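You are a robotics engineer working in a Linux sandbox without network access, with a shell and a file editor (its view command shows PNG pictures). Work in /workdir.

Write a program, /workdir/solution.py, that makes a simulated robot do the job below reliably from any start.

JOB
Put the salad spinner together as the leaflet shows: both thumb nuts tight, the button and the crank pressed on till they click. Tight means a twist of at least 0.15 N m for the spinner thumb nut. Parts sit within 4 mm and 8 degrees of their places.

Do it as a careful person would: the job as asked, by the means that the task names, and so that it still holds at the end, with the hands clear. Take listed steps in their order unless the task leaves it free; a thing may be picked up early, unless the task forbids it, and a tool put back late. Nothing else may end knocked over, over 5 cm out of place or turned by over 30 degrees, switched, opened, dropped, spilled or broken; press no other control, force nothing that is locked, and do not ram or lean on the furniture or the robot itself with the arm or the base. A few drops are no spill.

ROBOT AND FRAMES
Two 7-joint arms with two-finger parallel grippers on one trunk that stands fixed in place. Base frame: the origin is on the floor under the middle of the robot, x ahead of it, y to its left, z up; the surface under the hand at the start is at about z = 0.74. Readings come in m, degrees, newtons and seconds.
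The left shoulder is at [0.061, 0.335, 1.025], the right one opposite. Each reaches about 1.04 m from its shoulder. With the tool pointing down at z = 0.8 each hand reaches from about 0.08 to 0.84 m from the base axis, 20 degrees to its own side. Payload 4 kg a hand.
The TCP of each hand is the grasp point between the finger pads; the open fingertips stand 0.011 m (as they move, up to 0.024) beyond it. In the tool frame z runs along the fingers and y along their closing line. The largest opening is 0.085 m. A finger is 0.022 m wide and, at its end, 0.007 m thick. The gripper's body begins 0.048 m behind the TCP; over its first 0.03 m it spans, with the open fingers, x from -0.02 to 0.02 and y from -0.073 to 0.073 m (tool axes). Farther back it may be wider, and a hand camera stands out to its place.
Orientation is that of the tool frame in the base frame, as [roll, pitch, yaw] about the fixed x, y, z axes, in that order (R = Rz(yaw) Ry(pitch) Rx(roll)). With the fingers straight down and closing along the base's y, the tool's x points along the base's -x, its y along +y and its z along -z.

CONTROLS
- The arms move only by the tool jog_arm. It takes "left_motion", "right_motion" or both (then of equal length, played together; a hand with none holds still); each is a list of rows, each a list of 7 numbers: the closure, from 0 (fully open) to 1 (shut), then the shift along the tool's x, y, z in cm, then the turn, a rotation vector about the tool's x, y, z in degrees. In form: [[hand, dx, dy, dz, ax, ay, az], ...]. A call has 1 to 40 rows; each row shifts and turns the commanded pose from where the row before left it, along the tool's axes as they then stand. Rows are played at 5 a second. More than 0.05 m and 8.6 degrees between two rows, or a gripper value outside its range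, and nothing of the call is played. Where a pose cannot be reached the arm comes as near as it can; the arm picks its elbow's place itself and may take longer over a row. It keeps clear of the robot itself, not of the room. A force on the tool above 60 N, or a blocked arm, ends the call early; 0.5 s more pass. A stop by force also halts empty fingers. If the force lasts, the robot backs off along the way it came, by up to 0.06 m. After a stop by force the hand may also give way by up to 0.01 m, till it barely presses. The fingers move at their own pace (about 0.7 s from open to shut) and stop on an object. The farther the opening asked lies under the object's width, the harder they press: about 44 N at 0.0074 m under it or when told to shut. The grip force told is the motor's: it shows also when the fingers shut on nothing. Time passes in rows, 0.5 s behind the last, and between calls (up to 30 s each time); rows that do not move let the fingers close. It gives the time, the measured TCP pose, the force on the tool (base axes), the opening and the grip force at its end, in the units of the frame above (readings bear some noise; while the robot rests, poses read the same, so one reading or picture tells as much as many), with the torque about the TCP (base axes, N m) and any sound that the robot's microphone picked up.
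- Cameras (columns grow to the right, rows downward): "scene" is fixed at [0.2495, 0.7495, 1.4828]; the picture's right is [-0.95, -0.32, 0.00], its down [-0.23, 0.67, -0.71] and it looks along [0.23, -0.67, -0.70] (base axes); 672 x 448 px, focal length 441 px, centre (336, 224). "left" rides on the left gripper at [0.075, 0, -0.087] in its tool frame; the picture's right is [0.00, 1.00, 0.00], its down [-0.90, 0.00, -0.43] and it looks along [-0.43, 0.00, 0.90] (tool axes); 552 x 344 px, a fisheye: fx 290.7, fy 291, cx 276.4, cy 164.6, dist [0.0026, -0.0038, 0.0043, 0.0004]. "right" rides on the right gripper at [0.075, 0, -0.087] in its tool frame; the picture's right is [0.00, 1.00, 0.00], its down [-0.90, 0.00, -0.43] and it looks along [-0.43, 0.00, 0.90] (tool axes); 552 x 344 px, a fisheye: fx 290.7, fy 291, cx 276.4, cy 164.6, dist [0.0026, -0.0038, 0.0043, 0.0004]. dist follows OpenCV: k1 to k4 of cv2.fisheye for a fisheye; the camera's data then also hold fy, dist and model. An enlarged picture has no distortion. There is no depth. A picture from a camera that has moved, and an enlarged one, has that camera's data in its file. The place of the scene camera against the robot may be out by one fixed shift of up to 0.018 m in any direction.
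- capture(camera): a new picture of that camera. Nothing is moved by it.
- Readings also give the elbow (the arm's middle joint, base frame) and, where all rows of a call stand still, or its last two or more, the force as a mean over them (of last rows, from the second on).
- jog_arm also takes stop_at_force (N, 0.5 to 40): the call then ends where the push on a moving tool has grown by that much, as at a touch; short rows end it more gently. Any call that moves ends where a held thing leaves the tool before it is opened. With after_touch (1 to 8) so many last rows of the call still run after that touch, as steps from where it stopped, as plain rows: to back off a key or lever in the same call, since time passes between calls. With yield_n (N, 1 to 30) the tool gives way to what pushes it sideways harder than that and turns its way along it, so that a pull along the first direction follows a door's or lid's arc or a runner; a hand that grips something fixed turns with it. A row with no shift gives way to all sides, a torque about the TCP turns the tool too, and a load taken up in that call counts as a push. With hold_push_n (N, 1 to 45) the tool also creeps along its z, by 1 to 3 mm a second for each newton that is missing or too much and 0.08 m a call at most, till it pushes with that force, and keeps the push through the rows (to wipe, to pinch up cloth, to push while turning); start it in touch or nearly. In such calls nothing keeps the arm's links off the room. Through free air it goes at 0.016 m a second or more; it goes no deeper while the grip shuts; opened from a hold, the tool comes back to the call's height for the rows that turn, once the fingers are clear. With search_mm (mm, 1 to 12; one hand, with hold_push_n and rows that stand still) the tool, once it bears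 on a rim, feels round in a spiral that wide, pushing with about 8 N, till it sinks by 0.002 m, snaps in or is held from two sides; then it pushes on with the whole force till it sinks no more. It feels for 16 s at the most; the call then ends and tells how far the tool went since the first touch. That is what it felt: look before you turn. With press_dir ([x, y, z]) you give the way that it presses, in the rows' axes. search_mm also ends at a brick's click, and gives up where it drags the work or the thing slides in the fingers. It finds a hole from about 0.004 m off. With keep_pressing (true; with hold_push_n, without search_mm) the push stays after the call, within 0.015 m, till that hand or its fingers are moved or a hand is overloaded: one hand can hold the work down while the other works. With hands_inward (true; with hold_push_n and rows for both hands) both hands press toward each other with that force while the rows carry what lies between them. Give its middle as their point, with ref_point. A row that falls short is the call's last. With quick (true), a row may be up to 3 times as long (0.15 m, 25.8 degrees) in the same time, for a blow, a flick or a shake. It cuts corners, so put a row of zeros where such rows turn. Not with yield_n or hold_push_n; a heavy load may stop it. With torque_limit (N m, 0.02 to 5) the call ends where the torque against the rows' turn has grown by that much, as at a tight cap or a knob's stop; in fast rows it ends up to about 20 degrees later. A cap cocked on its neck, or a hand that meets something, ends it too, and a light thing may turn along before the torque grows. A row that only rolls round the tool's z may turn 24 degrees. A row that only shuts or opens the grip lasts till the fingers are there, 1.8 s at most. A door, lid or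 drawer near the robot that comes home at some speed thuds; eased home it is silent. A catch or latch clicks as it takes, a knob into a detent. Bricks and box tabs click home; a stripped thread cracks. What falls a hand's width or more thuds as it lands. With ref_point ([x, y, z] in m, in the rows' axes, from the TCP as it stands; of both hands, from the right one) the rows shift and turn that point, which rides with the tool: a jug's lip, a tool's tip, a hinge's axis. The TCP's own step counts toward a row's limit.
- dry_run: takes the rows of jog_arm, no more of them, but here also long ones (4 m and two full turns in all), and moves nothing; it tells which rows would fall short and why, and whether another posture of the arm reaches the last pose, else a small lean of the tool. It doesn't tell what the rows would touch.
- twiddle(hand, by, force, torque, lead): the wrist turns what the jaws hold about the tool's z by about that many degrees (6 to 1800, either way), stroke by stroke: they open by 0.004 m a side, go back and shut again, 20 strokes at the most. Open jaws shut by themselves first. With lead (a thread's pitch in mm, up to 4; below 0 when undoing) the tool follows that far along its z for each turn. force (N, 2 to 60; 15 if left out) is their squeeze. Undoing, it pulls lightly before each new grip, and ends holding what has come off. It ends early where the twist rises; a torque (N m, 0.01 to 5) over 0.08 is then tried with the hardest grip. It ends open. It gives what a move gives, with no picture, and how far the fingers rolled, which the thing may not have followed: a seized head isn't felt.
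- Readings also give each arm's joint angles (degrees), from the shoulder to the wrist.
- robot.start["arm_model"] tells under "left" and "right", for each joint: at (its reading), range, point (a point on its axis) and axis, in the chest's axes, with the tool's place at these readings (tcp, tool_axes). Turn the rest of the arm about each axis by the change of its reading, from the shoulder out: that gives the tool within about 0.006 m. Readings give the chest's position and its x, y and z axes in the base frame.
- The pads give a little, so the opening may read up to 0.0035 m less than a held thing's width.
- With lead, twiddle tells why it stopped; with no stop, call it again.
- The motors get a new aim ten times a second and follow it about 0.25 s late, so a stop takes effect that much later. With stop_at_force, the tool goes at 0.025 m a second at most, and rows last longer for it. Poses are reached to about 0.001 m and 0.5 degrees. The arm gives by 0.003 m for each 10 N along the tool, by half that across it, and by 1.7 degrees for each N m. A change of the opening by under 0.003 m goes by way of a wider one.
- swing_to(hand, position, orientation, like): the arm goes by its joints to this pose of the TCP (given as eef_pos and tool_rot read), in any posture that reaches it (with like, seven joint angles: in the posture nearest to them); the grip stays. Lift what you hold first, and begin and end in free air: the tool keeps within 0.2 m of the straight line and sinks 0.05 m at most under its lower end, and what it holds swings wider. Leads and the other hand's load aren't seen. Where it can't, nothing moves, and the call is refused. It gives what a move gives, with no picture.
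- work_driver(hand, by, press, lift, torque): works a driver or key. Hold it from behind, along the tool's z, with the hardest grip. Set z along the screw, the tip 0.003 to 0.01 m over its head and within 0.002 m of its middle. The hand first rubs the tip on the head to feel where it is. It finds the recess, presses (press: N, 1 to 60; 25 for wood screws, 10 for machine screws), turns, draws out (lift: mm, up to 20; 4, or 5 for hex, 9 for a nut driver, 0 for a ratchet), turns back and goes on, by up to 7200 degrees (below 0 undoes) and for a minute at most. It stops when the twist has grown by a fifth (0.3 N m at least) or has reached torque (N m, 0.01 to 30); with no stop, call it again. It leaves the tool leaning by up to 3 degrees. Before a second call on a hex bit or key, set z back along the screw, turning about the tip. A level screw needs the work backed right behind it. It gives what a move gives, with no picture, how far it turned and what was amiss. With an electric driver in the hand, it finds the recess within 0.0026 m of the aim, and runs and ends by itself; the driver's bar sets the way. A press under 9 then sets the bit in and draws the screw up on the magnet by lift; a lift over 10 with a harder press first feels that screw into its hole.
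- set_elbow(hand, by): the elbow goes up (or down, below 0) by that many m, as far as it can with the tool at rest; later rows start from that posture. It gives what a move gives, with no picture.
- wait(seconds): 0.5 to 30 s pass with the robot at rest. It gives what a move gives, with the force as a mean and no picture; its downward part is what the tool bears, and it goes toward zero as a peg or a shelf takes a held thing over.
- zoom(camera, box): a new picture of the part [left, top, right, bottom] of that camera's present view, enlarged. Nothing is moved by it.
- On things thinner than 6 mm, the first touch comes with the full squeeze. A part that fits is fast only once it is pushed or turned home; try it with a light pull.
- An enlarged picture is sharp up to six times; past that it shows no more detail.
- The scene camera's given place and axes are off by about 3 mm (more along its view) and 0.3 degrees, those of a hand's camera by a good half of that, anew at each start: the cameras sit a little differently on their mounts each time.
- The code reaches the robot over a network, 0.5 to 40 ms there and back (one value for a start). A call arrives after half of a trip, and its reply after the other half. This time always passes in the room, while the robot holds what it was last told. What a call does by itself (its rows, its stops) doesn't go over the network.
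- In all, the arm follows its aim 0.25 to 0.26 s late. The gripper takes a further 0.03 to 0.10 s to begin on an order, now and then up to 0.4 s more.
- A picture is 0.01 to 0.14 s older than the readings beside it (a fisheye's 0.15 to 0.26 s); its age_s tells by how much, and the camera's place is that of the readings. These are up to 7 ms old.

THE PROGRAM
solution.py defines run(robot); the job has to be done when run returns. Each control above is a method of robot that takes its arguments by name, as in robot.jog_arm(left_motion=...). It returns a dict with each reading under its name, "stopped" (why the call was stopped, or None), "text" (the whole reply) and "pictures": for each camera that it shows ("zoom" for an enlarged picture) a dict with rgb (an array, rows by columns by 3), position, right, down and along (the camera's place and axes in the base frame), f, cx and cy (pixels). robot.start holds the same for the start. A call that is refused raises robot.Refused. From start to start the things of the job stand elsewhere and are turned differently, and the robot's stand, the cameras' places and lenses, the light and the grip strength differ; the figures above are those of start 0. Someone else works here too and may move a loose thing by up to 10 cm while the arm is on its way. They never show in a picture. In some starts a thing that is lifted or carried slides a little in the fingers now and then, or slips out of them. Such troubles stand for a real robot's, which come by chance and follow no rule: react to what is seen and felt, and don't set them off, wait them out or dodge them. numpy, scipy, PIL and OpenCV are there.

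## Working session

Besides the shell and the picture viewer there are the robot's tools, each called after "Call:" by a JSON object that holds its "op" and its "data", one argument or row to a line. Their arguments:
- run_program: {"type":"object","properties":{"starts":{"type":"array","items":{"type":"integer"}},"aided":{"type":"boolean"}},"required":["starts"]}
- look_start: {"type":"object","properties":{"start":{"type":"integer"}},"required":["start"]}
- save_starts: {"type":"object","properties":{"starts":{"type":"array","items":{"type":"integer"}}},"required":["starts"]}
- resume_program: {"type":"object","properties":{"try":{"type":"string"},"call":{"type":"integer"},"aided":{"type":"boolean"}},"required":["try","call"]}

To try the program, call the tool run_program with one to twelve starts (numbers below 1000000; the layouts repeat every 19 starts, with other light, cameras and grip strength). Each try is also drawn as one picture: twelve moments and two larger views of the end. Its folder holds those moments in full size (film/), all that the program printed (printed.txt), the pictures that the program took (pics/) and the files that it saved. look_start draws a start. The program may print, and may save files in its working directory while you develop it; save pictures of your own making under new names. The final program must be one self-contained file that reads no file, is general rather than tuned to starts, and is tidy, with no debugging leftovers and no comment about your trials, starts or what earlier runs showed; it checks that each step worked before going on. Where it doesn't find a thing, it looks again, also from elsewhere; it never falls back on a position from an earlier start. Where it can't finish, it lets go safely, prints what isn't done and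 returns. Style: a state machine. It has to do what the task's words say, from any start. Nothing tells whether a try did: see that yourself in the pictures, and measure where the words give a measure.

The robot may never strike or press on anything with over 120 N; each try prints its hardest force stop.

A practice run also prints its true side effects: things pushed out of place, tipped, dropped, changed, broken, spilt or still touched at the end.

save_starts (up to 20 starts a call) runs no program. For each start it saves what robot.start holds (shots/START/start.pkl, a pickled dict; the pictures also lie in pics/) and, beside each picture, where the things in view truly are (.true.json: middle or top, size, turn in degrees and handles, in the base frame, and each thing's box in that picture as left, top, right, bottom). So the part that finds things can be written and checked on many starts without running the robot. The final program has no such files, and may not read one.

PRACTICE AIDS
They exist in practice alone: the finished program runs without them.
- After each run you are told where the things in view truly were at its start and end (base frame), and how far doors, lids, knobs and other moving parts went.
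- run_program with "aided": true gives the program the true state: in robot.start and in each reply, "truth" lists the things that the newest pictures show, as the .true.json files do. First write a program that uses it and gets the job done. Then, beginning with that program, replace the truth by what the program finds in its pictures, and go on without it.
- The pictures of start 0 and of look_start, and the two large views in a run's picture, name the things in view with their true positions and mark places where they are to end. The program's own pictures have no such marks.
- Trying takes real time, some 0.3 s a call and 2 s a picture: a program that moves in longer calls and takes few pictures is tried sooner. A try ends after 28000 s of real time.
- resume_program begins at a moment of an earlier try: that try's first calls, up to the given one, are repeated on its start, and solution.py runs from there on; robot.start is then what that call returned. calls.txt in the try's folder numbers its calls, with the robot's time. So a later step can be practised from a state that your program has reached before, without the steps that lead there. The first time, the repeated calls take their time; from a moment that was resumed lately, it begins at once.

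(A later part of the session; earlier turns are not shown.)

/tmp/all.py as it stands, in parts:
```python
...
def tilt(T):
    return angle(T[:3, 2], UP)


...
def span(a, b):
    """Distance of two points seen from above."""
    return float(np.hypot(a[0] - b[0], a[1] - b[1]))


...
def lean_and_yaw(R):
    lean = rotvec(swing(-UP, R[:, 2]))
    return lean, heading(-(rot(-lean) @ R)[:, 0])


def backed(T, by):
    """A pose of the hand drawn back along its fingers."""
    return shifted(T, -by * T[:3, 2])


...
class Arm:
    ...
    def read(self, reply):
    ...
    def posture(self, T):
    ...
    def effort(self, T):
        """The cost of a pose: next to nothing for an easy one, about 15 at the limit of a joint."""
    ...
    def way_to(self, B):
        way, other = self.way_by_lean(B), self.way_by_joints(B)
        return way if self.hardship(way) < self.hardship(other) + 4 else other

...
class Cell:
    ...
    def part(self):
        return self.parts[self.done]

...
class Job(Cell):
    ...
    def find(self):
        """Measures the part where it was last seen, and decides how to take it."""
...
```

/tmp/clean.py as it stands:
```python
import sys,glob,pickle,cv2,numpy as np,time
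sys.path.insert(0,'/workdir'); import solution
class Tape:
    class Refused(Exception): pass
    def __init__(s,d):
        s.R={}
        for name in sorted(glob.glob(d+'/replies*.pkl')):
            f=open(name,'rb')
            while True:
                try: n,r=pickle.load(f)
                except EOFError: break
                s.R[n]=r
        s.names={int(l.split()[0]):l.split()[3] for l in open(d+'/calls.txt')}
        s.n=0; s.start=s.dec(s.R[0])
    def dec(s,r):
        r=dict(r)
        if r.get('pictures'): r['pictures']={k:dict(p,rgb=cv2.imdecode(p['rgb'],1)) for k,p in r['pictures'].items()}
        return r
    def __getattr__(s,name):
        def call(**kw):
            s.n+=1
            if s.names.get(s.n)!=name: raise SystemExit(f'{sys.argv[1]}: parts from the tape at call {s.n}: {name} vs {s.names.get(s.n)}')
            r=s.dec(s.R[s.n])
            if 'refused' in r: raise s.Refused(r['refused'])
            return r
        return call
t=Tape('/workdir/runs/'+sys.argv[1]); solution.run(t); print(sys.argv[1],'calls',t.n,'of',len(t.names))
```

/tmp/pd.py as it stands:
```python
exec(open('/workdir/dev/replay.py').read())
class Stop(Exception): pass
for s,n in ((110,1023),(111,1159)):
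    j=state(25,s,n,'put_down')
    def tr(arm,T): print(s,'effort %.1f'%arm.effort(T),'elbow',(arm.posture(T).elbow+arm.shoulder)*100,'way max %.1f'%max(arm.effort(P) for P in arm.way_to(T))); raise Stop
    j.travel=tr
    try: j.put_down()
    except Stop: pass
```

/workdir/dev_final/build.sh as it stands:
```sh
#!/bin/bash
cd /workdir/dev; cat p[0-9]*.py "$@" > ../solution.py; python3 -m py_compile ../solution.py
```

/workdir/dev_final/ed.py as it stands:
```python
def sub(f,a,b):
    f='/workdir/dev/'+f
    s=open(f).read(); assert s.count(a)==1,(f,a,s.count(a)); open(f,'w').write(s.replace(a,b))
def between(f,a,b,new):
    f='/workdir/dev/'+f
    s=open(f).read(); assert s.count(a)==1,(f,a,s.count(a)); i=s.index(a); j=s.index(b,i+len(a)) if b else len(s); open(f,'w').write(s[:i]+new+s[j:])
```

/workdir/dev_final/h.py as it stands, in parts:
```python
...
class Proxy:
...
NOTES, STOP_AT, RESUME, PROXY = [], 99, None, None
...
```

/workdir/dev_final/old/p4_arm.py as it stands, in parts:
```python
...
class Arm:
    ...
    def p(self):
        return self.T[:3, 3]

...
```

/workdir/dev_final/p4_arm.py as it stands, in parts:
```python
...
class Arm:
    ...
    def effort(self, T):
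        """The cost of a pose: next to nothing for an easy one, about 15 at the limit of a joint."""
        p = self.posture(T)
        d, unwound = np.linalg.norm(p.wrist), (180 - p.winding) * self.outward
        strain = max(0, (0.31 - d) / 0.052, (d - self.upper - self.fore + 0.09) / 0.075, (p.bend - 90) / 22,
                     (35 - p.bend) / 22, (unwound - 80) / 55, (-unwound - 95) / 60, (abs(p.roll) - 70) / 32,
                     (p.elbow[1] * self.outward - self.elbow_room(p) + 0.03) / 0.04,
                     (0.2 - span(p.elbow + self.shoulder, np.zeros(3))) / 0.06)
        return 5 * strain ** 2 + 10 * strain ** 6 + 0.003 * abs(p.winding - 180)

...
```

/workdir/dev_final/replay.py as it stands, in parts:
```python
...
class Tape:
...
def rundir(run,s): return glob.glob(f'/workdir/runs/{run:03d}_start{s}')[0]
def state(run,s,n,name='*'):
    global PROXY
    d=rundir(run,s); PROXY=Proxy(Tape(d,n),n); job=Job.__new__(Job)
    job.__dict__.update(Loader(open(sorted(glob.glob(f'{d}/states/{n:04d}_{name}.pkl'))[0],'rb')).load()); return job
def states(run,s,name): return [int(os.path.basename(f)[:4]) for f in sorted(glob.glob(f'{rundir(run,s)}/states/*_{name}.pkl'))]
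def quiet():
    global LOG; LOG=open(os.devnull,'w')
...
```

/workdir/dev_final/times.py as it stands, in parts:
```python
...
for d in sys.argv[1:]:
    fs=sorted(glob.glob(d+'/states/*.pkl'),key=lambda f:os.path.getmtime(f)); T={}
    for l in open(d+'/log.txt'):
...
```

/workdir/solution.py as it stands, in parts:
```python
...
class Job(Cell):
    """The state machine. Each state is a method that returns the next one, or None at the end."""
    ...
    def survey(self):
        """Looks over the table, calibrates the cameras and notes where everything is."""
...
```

```bash
cd /workdir/dev; export OMP_NUM_THREADS=1 OPENBLAS_NUM_THREADS=1
cat > /tmp/div.py <<'E'
exec(open('/workdir/dev/replay.py').read()); quiet()
for s,at in ((120,130),(114,127),(117,576),(121,735)):
    f=[os.path.basename(f) for f in sorted(glob.glob(rundir(25,s)+'/states/*.pkl'),key=os.path.getmtime) if int(os.path.basename(f)[:4])<at][-1]
    n,name=int(f[:4]),f[5:-4]; j=state(25,s,n,name); tr=j.travel
    def travel(arm,T):
        l,y=lean_and_yaw(T[:3,:3]); print('  ',PROXY.n,arm.side,T[:3,3]*1e3,np.degrees(l[:2]),'elbow',(arm.posture(T).elbow+arm.shoulder)*100,'effort %.1f'%arm.effort(T)); tr(arm,T)
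    j.travel=travel; print(s,n,name,j.part.shape.name)
    try: getattr(j,name)()
    except Exception as e: print('  ',repr(e))
E
(SRC=/workdir/dev_025 timeout 60 python3 /tmp/div.py > /tmp/da.txt 2>&1 & sleep 1; timeout 60 python3 /tmp/div.py > /tmp/db.txt 2>&1; wait); cat /tmp/da.txt; echo NEW; cat /tmp/db.txt; grep -n -A28 '^def vantage_pair' p5_plan.py
```

```text
120 126 take pivot bush
   126 left [479.6 192.6 810.8] [-13.2  -7.6] elbow [ 28.2  29.3 138. ] effort 1.8
114 123 check pivot bush
   123 left [ 404.9   13.7 1040. ] [ 0. -0.] elbow [ 17.9  22.4 141.2] effort 0.1
   129 left [ 331.3 -165.3 1040. ] [ -0. -18.] elbow [ 13.3  12.8 138.3] effort 0.2
117 572 take thumb nut
   572 left [520.6 195.6 813.9] [0. 0.] elbow [ 31.2  25.8 135. ] effort 0.0
121 733 find thumb nut
   733 left [ 431.4   50.6 1040. ] [ 0. -0.] elbow [ 18.8  23.8 141.5] effort 0.1
   737 left [ 513.   249.9 1040. ] [ 0. -0.] elbow [ 21.1  30.7 141.7] effort 0.0
NEW
120 126 take pivot bush
   126 left [479.6 192.6 810.8] [-13.2  -7.6] elbow [ 28.2  29.3 138. ] effort 1.8
114 123 check pivot bush
   123 left [ 406.2  -75.2 1040. ] [ 0. -0.] elbow [ 20.4  16.4 138.1] effort 0.1
   KeyError('zoom')
117 572 take thumb nut
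   572 left [520.6 195.6 813.9] [0. 0.] elbow [ 31.2  25.8 135. ] effort 0.0
121 733 find thumb nut
   733 left [ 431.4   50.6 1040. ] [ 0. -0.] elbow [ 18.8  23.8 141.5] effort 0.1
   737 left [ 513.   249.9 1040. ] [ 0. -0.] elbow [ 21.1  30.7 141.7] effort 0.0
106:def vantage_pair(arm, P, size, obstacles, z):
107-    """Two easy poses at the height z from which the hand's camera sees a thing from different sides."""
108-    poses = []
109-    for lean in (0, 18):
110-        T = looking_pose(0, 0, z, lean)
111-        camera = arm.camera(T)
112-        half = min(max(size / 2 * camera.f[0] / (camera.eye[2] - P[2]), 46), 120)
113-        poses += [aimed(arm, T, P, (camera.c[0] + u, v)) for u in (-150, -75, 0, 75, 150) for v in (60, 120, 175)
114-                  if half <= v <= max(250 - half, 120)]
115-    eyes = np.array([arm.camera(T).eye for T in poses])
116-    costs = 12 * obstacles.hidden(P, eyes, min(size / 2, 0.02))
117-    for k, T in enumerate(poses):
118-        costs[k] += (4 * arm.effort(T) + 0.3 * abs(angle(eyes[k] - P, UP) - 20) + 0.1 * angle(T[:3, 2], -UP)
119-                     + 900 * max(0, obstacles.right + 0.105 - T[1, 3]) + 60 * max(0, arm.outward * (P[1] - T[1, 3]) - 0.1))
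120-    pairs = itertools.permutations(range(len(poses)), 2)
121-    a, b = min(pairs, key=lambda pair: costs[pair[0]] + costs[pair[1]] + 15 * span(poses[pair[0]][:, 3], arm.T[:, 3])
122-               + abs(angle(eyes[pair[0]] - P, eyes[pair[1]] - P) - 33))
123-    return poses[a], poses[b]
124-
125-
126-class Grasp(NamedTuple):
127-    """How a part is held: the tool's pose in the part's frame, the handle (None where it is held anyhow), and the
128-    openings (m) to hold it and to reach for it."""
129-    hand: np.ndarray
130-    handle: Handle
131-    width: float
132-    gap: float
133-
134-    @property
```

```bash
cd /workdir/dev; export OMP_NUM_THREADS=1 OPENBLAS_NUM_THREADS=1; python3 - <<'E'
from ed import *
sub('p4_arm.py',''' / 0.04,
                     (0.2 - span(p.elbow + self.shoulder, np.zeros(3))) / 0.06)''',''' / 0.04, (0.2 - from_trunk) / 0.06)''')
sub('p4_arm.py','''        strain = max(0, (0.31 - d)''','''        from_trunk = np.linalg.norm(p.elbow + [*self.shoulder[:2], -0.13])
        strain = max(0, (0.31 - d)''')
E
./build.sh; python3 /tmp/pd.py
( (timeout 90 python3 /tmp/clean.py 025_start117; timeout 90 python3 /tmp/clean.py 025_start114; timeout 90 python3 /tmp/clean.py 025_start113) & (timeout 90 python3 /tmp/clean.py 025_start120; timeout 90 python3 /tmp/clean.py 025_start121; timeout 90 python3 /tmp/clean.py 025_start116); wait) 2>&1 | tail -20
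```

```text
    plan_putting_down thumb nut c[ 576.  -350.   755.8] foot748.8 tilt0.0 yaw180.0
110 effort 6.9 elbow [ 42.7 -15.1 112.4] way max 6.9
    plan_putting_down crank c[ 497.4 -420.3  766.1] foot752.7 tilt21.5 yaw0.0
111 effort 2.1 elbow [ 41.9 -19.6 120.1] way max 2.1
025_start120: parts from the tape at call 130: jog_arm vs wait
025_start117: parts from the tape at call 576: jog_arm vs wait
025_start121: parts from the tape at call 735: wait vs jog_arm
The salad spinner is put together.
025_start114 calls 1054 of 1054
The salad spinner is put together.
025_start116 calls 939 of 939
The salad spinner is put together.
025_start113 calls 906 of 906
```

```bash
cd /workdir/dev; export OMP_NUM_THREADS=1 OPENBLAS_NUM_THREADS=1; python3 - <<'E'
s=open('/tmp/clean.py').read()
s=s.replace("            if s.names.get(s.n)!=name:","""            if (name,s.names.get(s.n))==('jog_arm','wait'):
                rows=np.array(kw.get('left_motion') or kw['right_motion']); print(sys.argv[1],s.n,'extra jog, cm',rows[:,1:4].sum(0).round(2),kw.get('stop_at_force')); s.n-=1; return s.dec(s.R[s.n+1])
            if (name,s.names.get(s.n))==('wait','jog_arm'): print(sys.argv[1],s.n,'one jog fewer'); s.n+=1
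            if s.names.get(s.n)!=name:""")
open('/tmp/clean2.py','w').write(s)
E
( (timeout 100 python3 /tmp/clean2.py 025_start117) & (timeout 80 python3 /tmp/clean2.py 025_start120; timeout 80 python3 /tmp/clean2.py 025_start121); wait) 2>&1 | tail -20; cd /workdir; cat dev/p[0-9]*.py | cmp - solution.py && echo clean
```

```text
025_start117 576 extra jog, cm [-0.01 -0.01 -3.5 ] None
025_start117 576 extra jog, cm [0. 0. 0.] None
025_start117 576 extra jog, cm [ 0.   0.  -3.5] None
025_start117 576 extra jog, cm [-0.01 -0.01 -3.5 ] None
025_start117 576 extra jog, cm [0. 0. 0.] None
025_start117 576 extra jog, cm [ 0.   0.  -3.5] None
025_start117 576 extra jog, cm [-0.01 -0.01 -3.5 ] None
025_start117 576 extra jog, cm [0. 0. 0.] None
025_start117 576 extra jog, cm [ 0.   0.  -3.5] None
025_start117 576 extra jog, cm [-0.01 -0.01 -3.5 ] None
025_start117 576 extra jog, cm [0. 0. 0.] None
025_start117 576 extra jog, cm [ 0.   0.  -3.5] None
025_start117 576 extra jog, cm [-0.01 -0.01 -3.5 ] None
025_start117 576 extra jog, cm [-0.01 -0.01 -3.28] None
Stopped: the left arm could not reach far enough
Not done: thumb nut, thumb nut, brake button, crank
025_start117 calls 575 of 1160
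025_start121 735 one jog fewer
The salad spinner is put together.
025_start121 calls 1099 of 1099
clean
```

```bash
cd /workdir/dev; export OMP_NUM_THREADS=1 OPENBLAS_NUM_THREADS=1; grep -A14 '#571 ' ../runs/025_start117/log.txt | cut -c1-150; grep -A12 '#126 ' ../runs/025_start120/log.txt | cut -c1-150
cat > /tmp/div2.py <<'E'
exec(open('/workdir/dev/replay.py').read()); quiet()
for s,at in ((117,576),(120,130)):
    n=max(k for k in states(25,s,'find') if k<at); j=state(25,s,n,'find'); j.find(); H=j.part.T@j.grasp.hand; l,y=lean_and_yaw(H[:3,:3])
    print(s,j.part.shape.name,j.part.centre*1e3,'tilt %.0f'%tilt(j.part.T),'hand',H[:3,3]*1e3,np.degrees(l[:2]),'yaw %.0f'%y,'effort %.1f'%j.arm.effort(H),'way',len(j.arm.way_to(backed(H,.035))))
E
SRC=/workdir/dev_025 timeout 30 python3 /tmp/div2.py; timeout 30 python3 /tmp/div2.py
(timeout 75 python3 -u /tmp/clean2.py 025_start117 2>&1 | head -2 & timeout 75 python3 -u /tmp/clean2.py 025_start120 2>&1 | head -4; wait)
```

```text
  #571 726s l wait seco=0.5 [ 556.8  297.6 1039.9] yaw-179.9 [-0.   0.1] F [ 0.6 -0.1  0.8] Mz-0.01 gap85.0/0N j7 3 el [ 24  29 140] 
  #572 zoom l box=[303, 73, 395, 165]
    measure[examine] q0.70 thumb nut c[520.6 195.6 755.1] foot748.1 tilt0.0 yaw-2.4 
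    measure[examine] q0.42 pivot bush c[520.1 191.6 755.6] foot756.0 tilt93.1 yaw-0.2 
    plan_fitting ('w', 0.025, 'gap', 0.039, 'tcp', array([ 0. ,  0. , 30.8]), 'lean 0', 'slant 0') 0.2s
== 9 thumb nut take call 572
  #573 729s l jog_4  [534.9 239.5 907.6] yaw167.4 [-0.2 -0.2] F [-0.3 -0.7 -0.5] Mz-0.05 gap38.6/0N j7 9 el [ 27  27 138] 
  #574 730s l jog_3  [520.3 195.8 871. ] yaw157.8 [0.2 0.1] F [-0.2  0.3  0.4] Mz-0.01 gap38.6/0N j7 11 el [ 28  25 137] 
  #575 733s l jog_12 stop=7 [522.  197.6 814.1] yaw157.7 [0.2 0.1] F [0.  0.2 0. ] Mz-0.03 gap38.6/0N j7 13 el [ 31  24 135] 
  #576 734s l wait seco=0.5 [522.  197.6 814.1] yaw157.7 [0.2 0.1] F [ 0.  -0.3 -0.3] Mz-0.01 gap38.6/0N j7 13 el [ 31  24 135] 
  #577 zoom l box=[233, 125, 325, 217]
    best_fit[take] q0.81 thumb nut c[520.9 195.9 756.1] foot749.1 tilt1.4 yaw-2.5 
  #578 735s l jog_3 stop=5.0 [522.3 196.6 800.5] yaw157.3 [0.  1.1] F [-0.2  0.2  0.3] Mz0.01 gap38.6/0N j7 14 el [ 32  24 135] 
  #579 738s l jog_11 stop=5.0 [521.5 196.  779.4] yaw157.3 [0.  1.1] F [-0.1  0.1 -0.8] Mz0.01 gap38.6/0N j7 14 el [ 33  23 133] 
  #580 739s l jog_1  [521.5 196.  779.3] yaw157.3 [0.  1.1] F [0.5 0.1 0.3] Mz0.00 gap25.2/32N j7 14 el [ 33  23 133] 
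  #126 zoom l box=[305, 13, 397, 105]
    measure[examine] q0.64 pivot bush c[486.9 179.5 754. ] foot753.0 tilt82.3 yaw54.3 
    measure[examine] q0.55 thumb nut c[487.1 178.6 752.4] foot752.5 tilt90.4 yaw53.3 
    plan_fitting None 0.0s
    plan_turning ('w', 0.016, 'gap', 0.03, 'tcp', array([-11.1, -19.2,  16.4]), 'lean 68', 'slant 15') 1.3s
== 0 pivot bush take call 126
  #127 154s l jog_4  [413.9 238.9 926.3] yaw160.1 [ -6.7 -12.6] F [0.2 0.9 0.2] Mz0.03 gap30.1/0N j7 12 el [ 12  33 144] 
  #128 156s l jog_4  [481.6 191.  816.1] yaw140.4 [-13.1  -7.4] F [-0.2  0.4 -0.8] Mz0.04 gap30.1/0N j7 34 el [ 29  34 138] 
  #129 157s l jog_2 stop=7 [479.7 191.3 811.9] yaw140.5 [-13.1  -7.5] F [ 0.2 -0.5  1.3] Mz-0.04 gap30.1/0N j7 34 el [ 29  34 138] 
  #130 158s l wait seco=0.5 [479.4 191.3 810.9] yaw140.5 [-13.1  -7.5] F [0.6 1.  0.7] Mz-0.01 gap30.1/0N j7 34 el [ 29  34 137] 
  #131 zoom l box=[227, 127, 319, 219]
    best_fit[take] q0.74 pivot bush c[487.4 180.3 754.3] foot753.1 tilt81.8 yaw54.7 
  #132 159s l jog_4 stop=5.0 [482.  189.2 796.3] yaw140.4 [-12.6  -7.7] F [-0.3  0.4 -0.1] Mz-0.01 gap30.1/0N j7 33 el [ 30  34 137] 
117 thumb nut [520.6 195.6 755.1] tilt 0 hand [520.6 195.6 778.9] [0. 0.] yaw 158 effort 0.0 way 8
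120 pivot bush [486.9 179.5 754. ] tilt 82 hand [484.2 184.6 777. ] [-13.2  -7.6] yaw 140 effort 4.3 way 9
117 thumb nut [520.6 195.7 755.2] tilt 0 hand [520.6 195.7 779. ] [-0.  0.] yaw 163 effort 0.0 way 8
120 pivot bush [486.9 179.5 754. ] tilt 82 hand [484.2 184.6 777. ] [-13.2  -7.6] yaw 140 effort 4.3 way 9
025_start120 130 extra jog, cm [ 0.85  0.33 -3.38] None
025_start120 130 extra jog, cm [0. 0. 0.] None
025_start120 130 extra jog, cm [ 0.  -0.  -3.5] None
025_start120 130 extra jog, cm [ 0.85  0.33 -3.38] None
025_start117 576 extra jog, cm [ 0.   0.  -3.5] None
025_start117 576 extra jog, cm [-0.01 -0.01 -3.5 ] None
```

```bash
cd /workdir/dev; export OMP_NUM_THREADS=1 OPENBLAS_NUM_THREADS=1
cat > /tmp/sv.py <<'E'
exec(open('/workdir/dev/replay.py').read()); quiet()
for s in (120,110,111,112,115,118,119):
    PROXY=Proxy(Tape(rundir(25,s),0),0); j=Job(PROXY); st=j.survey()
    print(s,*[None if p.T is None else (p.centre*1e3).round().astype(int) for p in j.parts if p.shape.colour=='dark'],flush=True)
    if s==120:
        while st.__name__!='take': st=st()
        pl=j.arm.play
        def play(poses,**k):
            r=pl(poses,**k); print('   call',PROXY.n,'asked',poses[-1][:3,3]*1e3,'tape',j.arm.T[:3,3]*1e3) if PROXY.n<131 else 0; return r
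        j.arm.play=play
        try: st()
        except Trouble as e: print('  ',e)
E
(SRC=/workdir/dev_025 timeout 130 python3 /tmp/sv.py > /tmp/da.txt 2>&1 & sleep 1; timeout 130 python3 /tmp/sv.py > /tmp/db.txt 2>&1; wait); cat /tmp/da.txt; echo NEW; cat /tmp/db.txt; cd /workdir; cat dev/p[0-9]*.py | cmp - solution.py && echo clean
```

```text
120 [344  13 750] [620  99 749] [585  92 755]
   call 102 asked [519.3  41.4 913. ] tape [518.8  40.7 910.6]
   call 103 asked [580.7  87.4 869. ] tape [581.4  88.  869.5]
   call 104 asked [580.7  87.4 804.8] tape [580.3  87.  804.3]
   call 107 asked [579.1  84.5 789.3] tape [579.8  84.3 789.1]
   call 108 asked [578.9  83.6 769.3] tape [579.3  83.2 769.4]
   call 109 asked [579.1  83.4 769.3] tape [579.3  83.2 769.5]
   call 112 asked [579.1  83.4 785.3] tape [578.8  83.2 785.5]
110 [460 436 757] [575 169 755] [ 463 -440  753]
111 [602 222 747] [545 175 756] [542 240 755]
112 [268 379 756] [354 451 754] [275  55 746]
115 [586 134 753] [689 103 753] [419   4 745]
118 [522 196 757] [613 190 754] [304 364 750]
119 [622 212 756] [582 112 753] [350  20 746]
NEW
120 [344  13 750] [620  99 749] [584  91 756]
   call 102 asked [517.2  41.2 912.9] tape [518.8  40.7 910.6]
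   call 103 asked [577.2  87.2 871.6] tape [581.4  88.  869.5]
   call 104 asked [577.2  87.2 804.6] tape [580.3  87.  804.3]
   call 107 asked [576.8  84.5 789.2] tape [579.8  84.3 789.1]
   call 108 asked [577.6  83.6 769.2] tape [579.3  83.2 769.4]
   call 109 asked [578.5  83.4 769.3] tape [579.3  83.2 769.5]
   call 112 asked [578.5  83.4 785.3] tape [578.8  83.2 785.5]
110 [460 436 757] [575 169 755] [302  19 739]
111 [602 222 747] [545 175 756] [542 240 755]
112 [268 379 756] [354 451 754] [275  55 746]
115 [586 134 753] [689 103 753] [419   4 745]
118 [522 196 757] [613 190 754] [302 364 751]
119 [622 212 756] [349  20 749] [582 112 753]
clean
```

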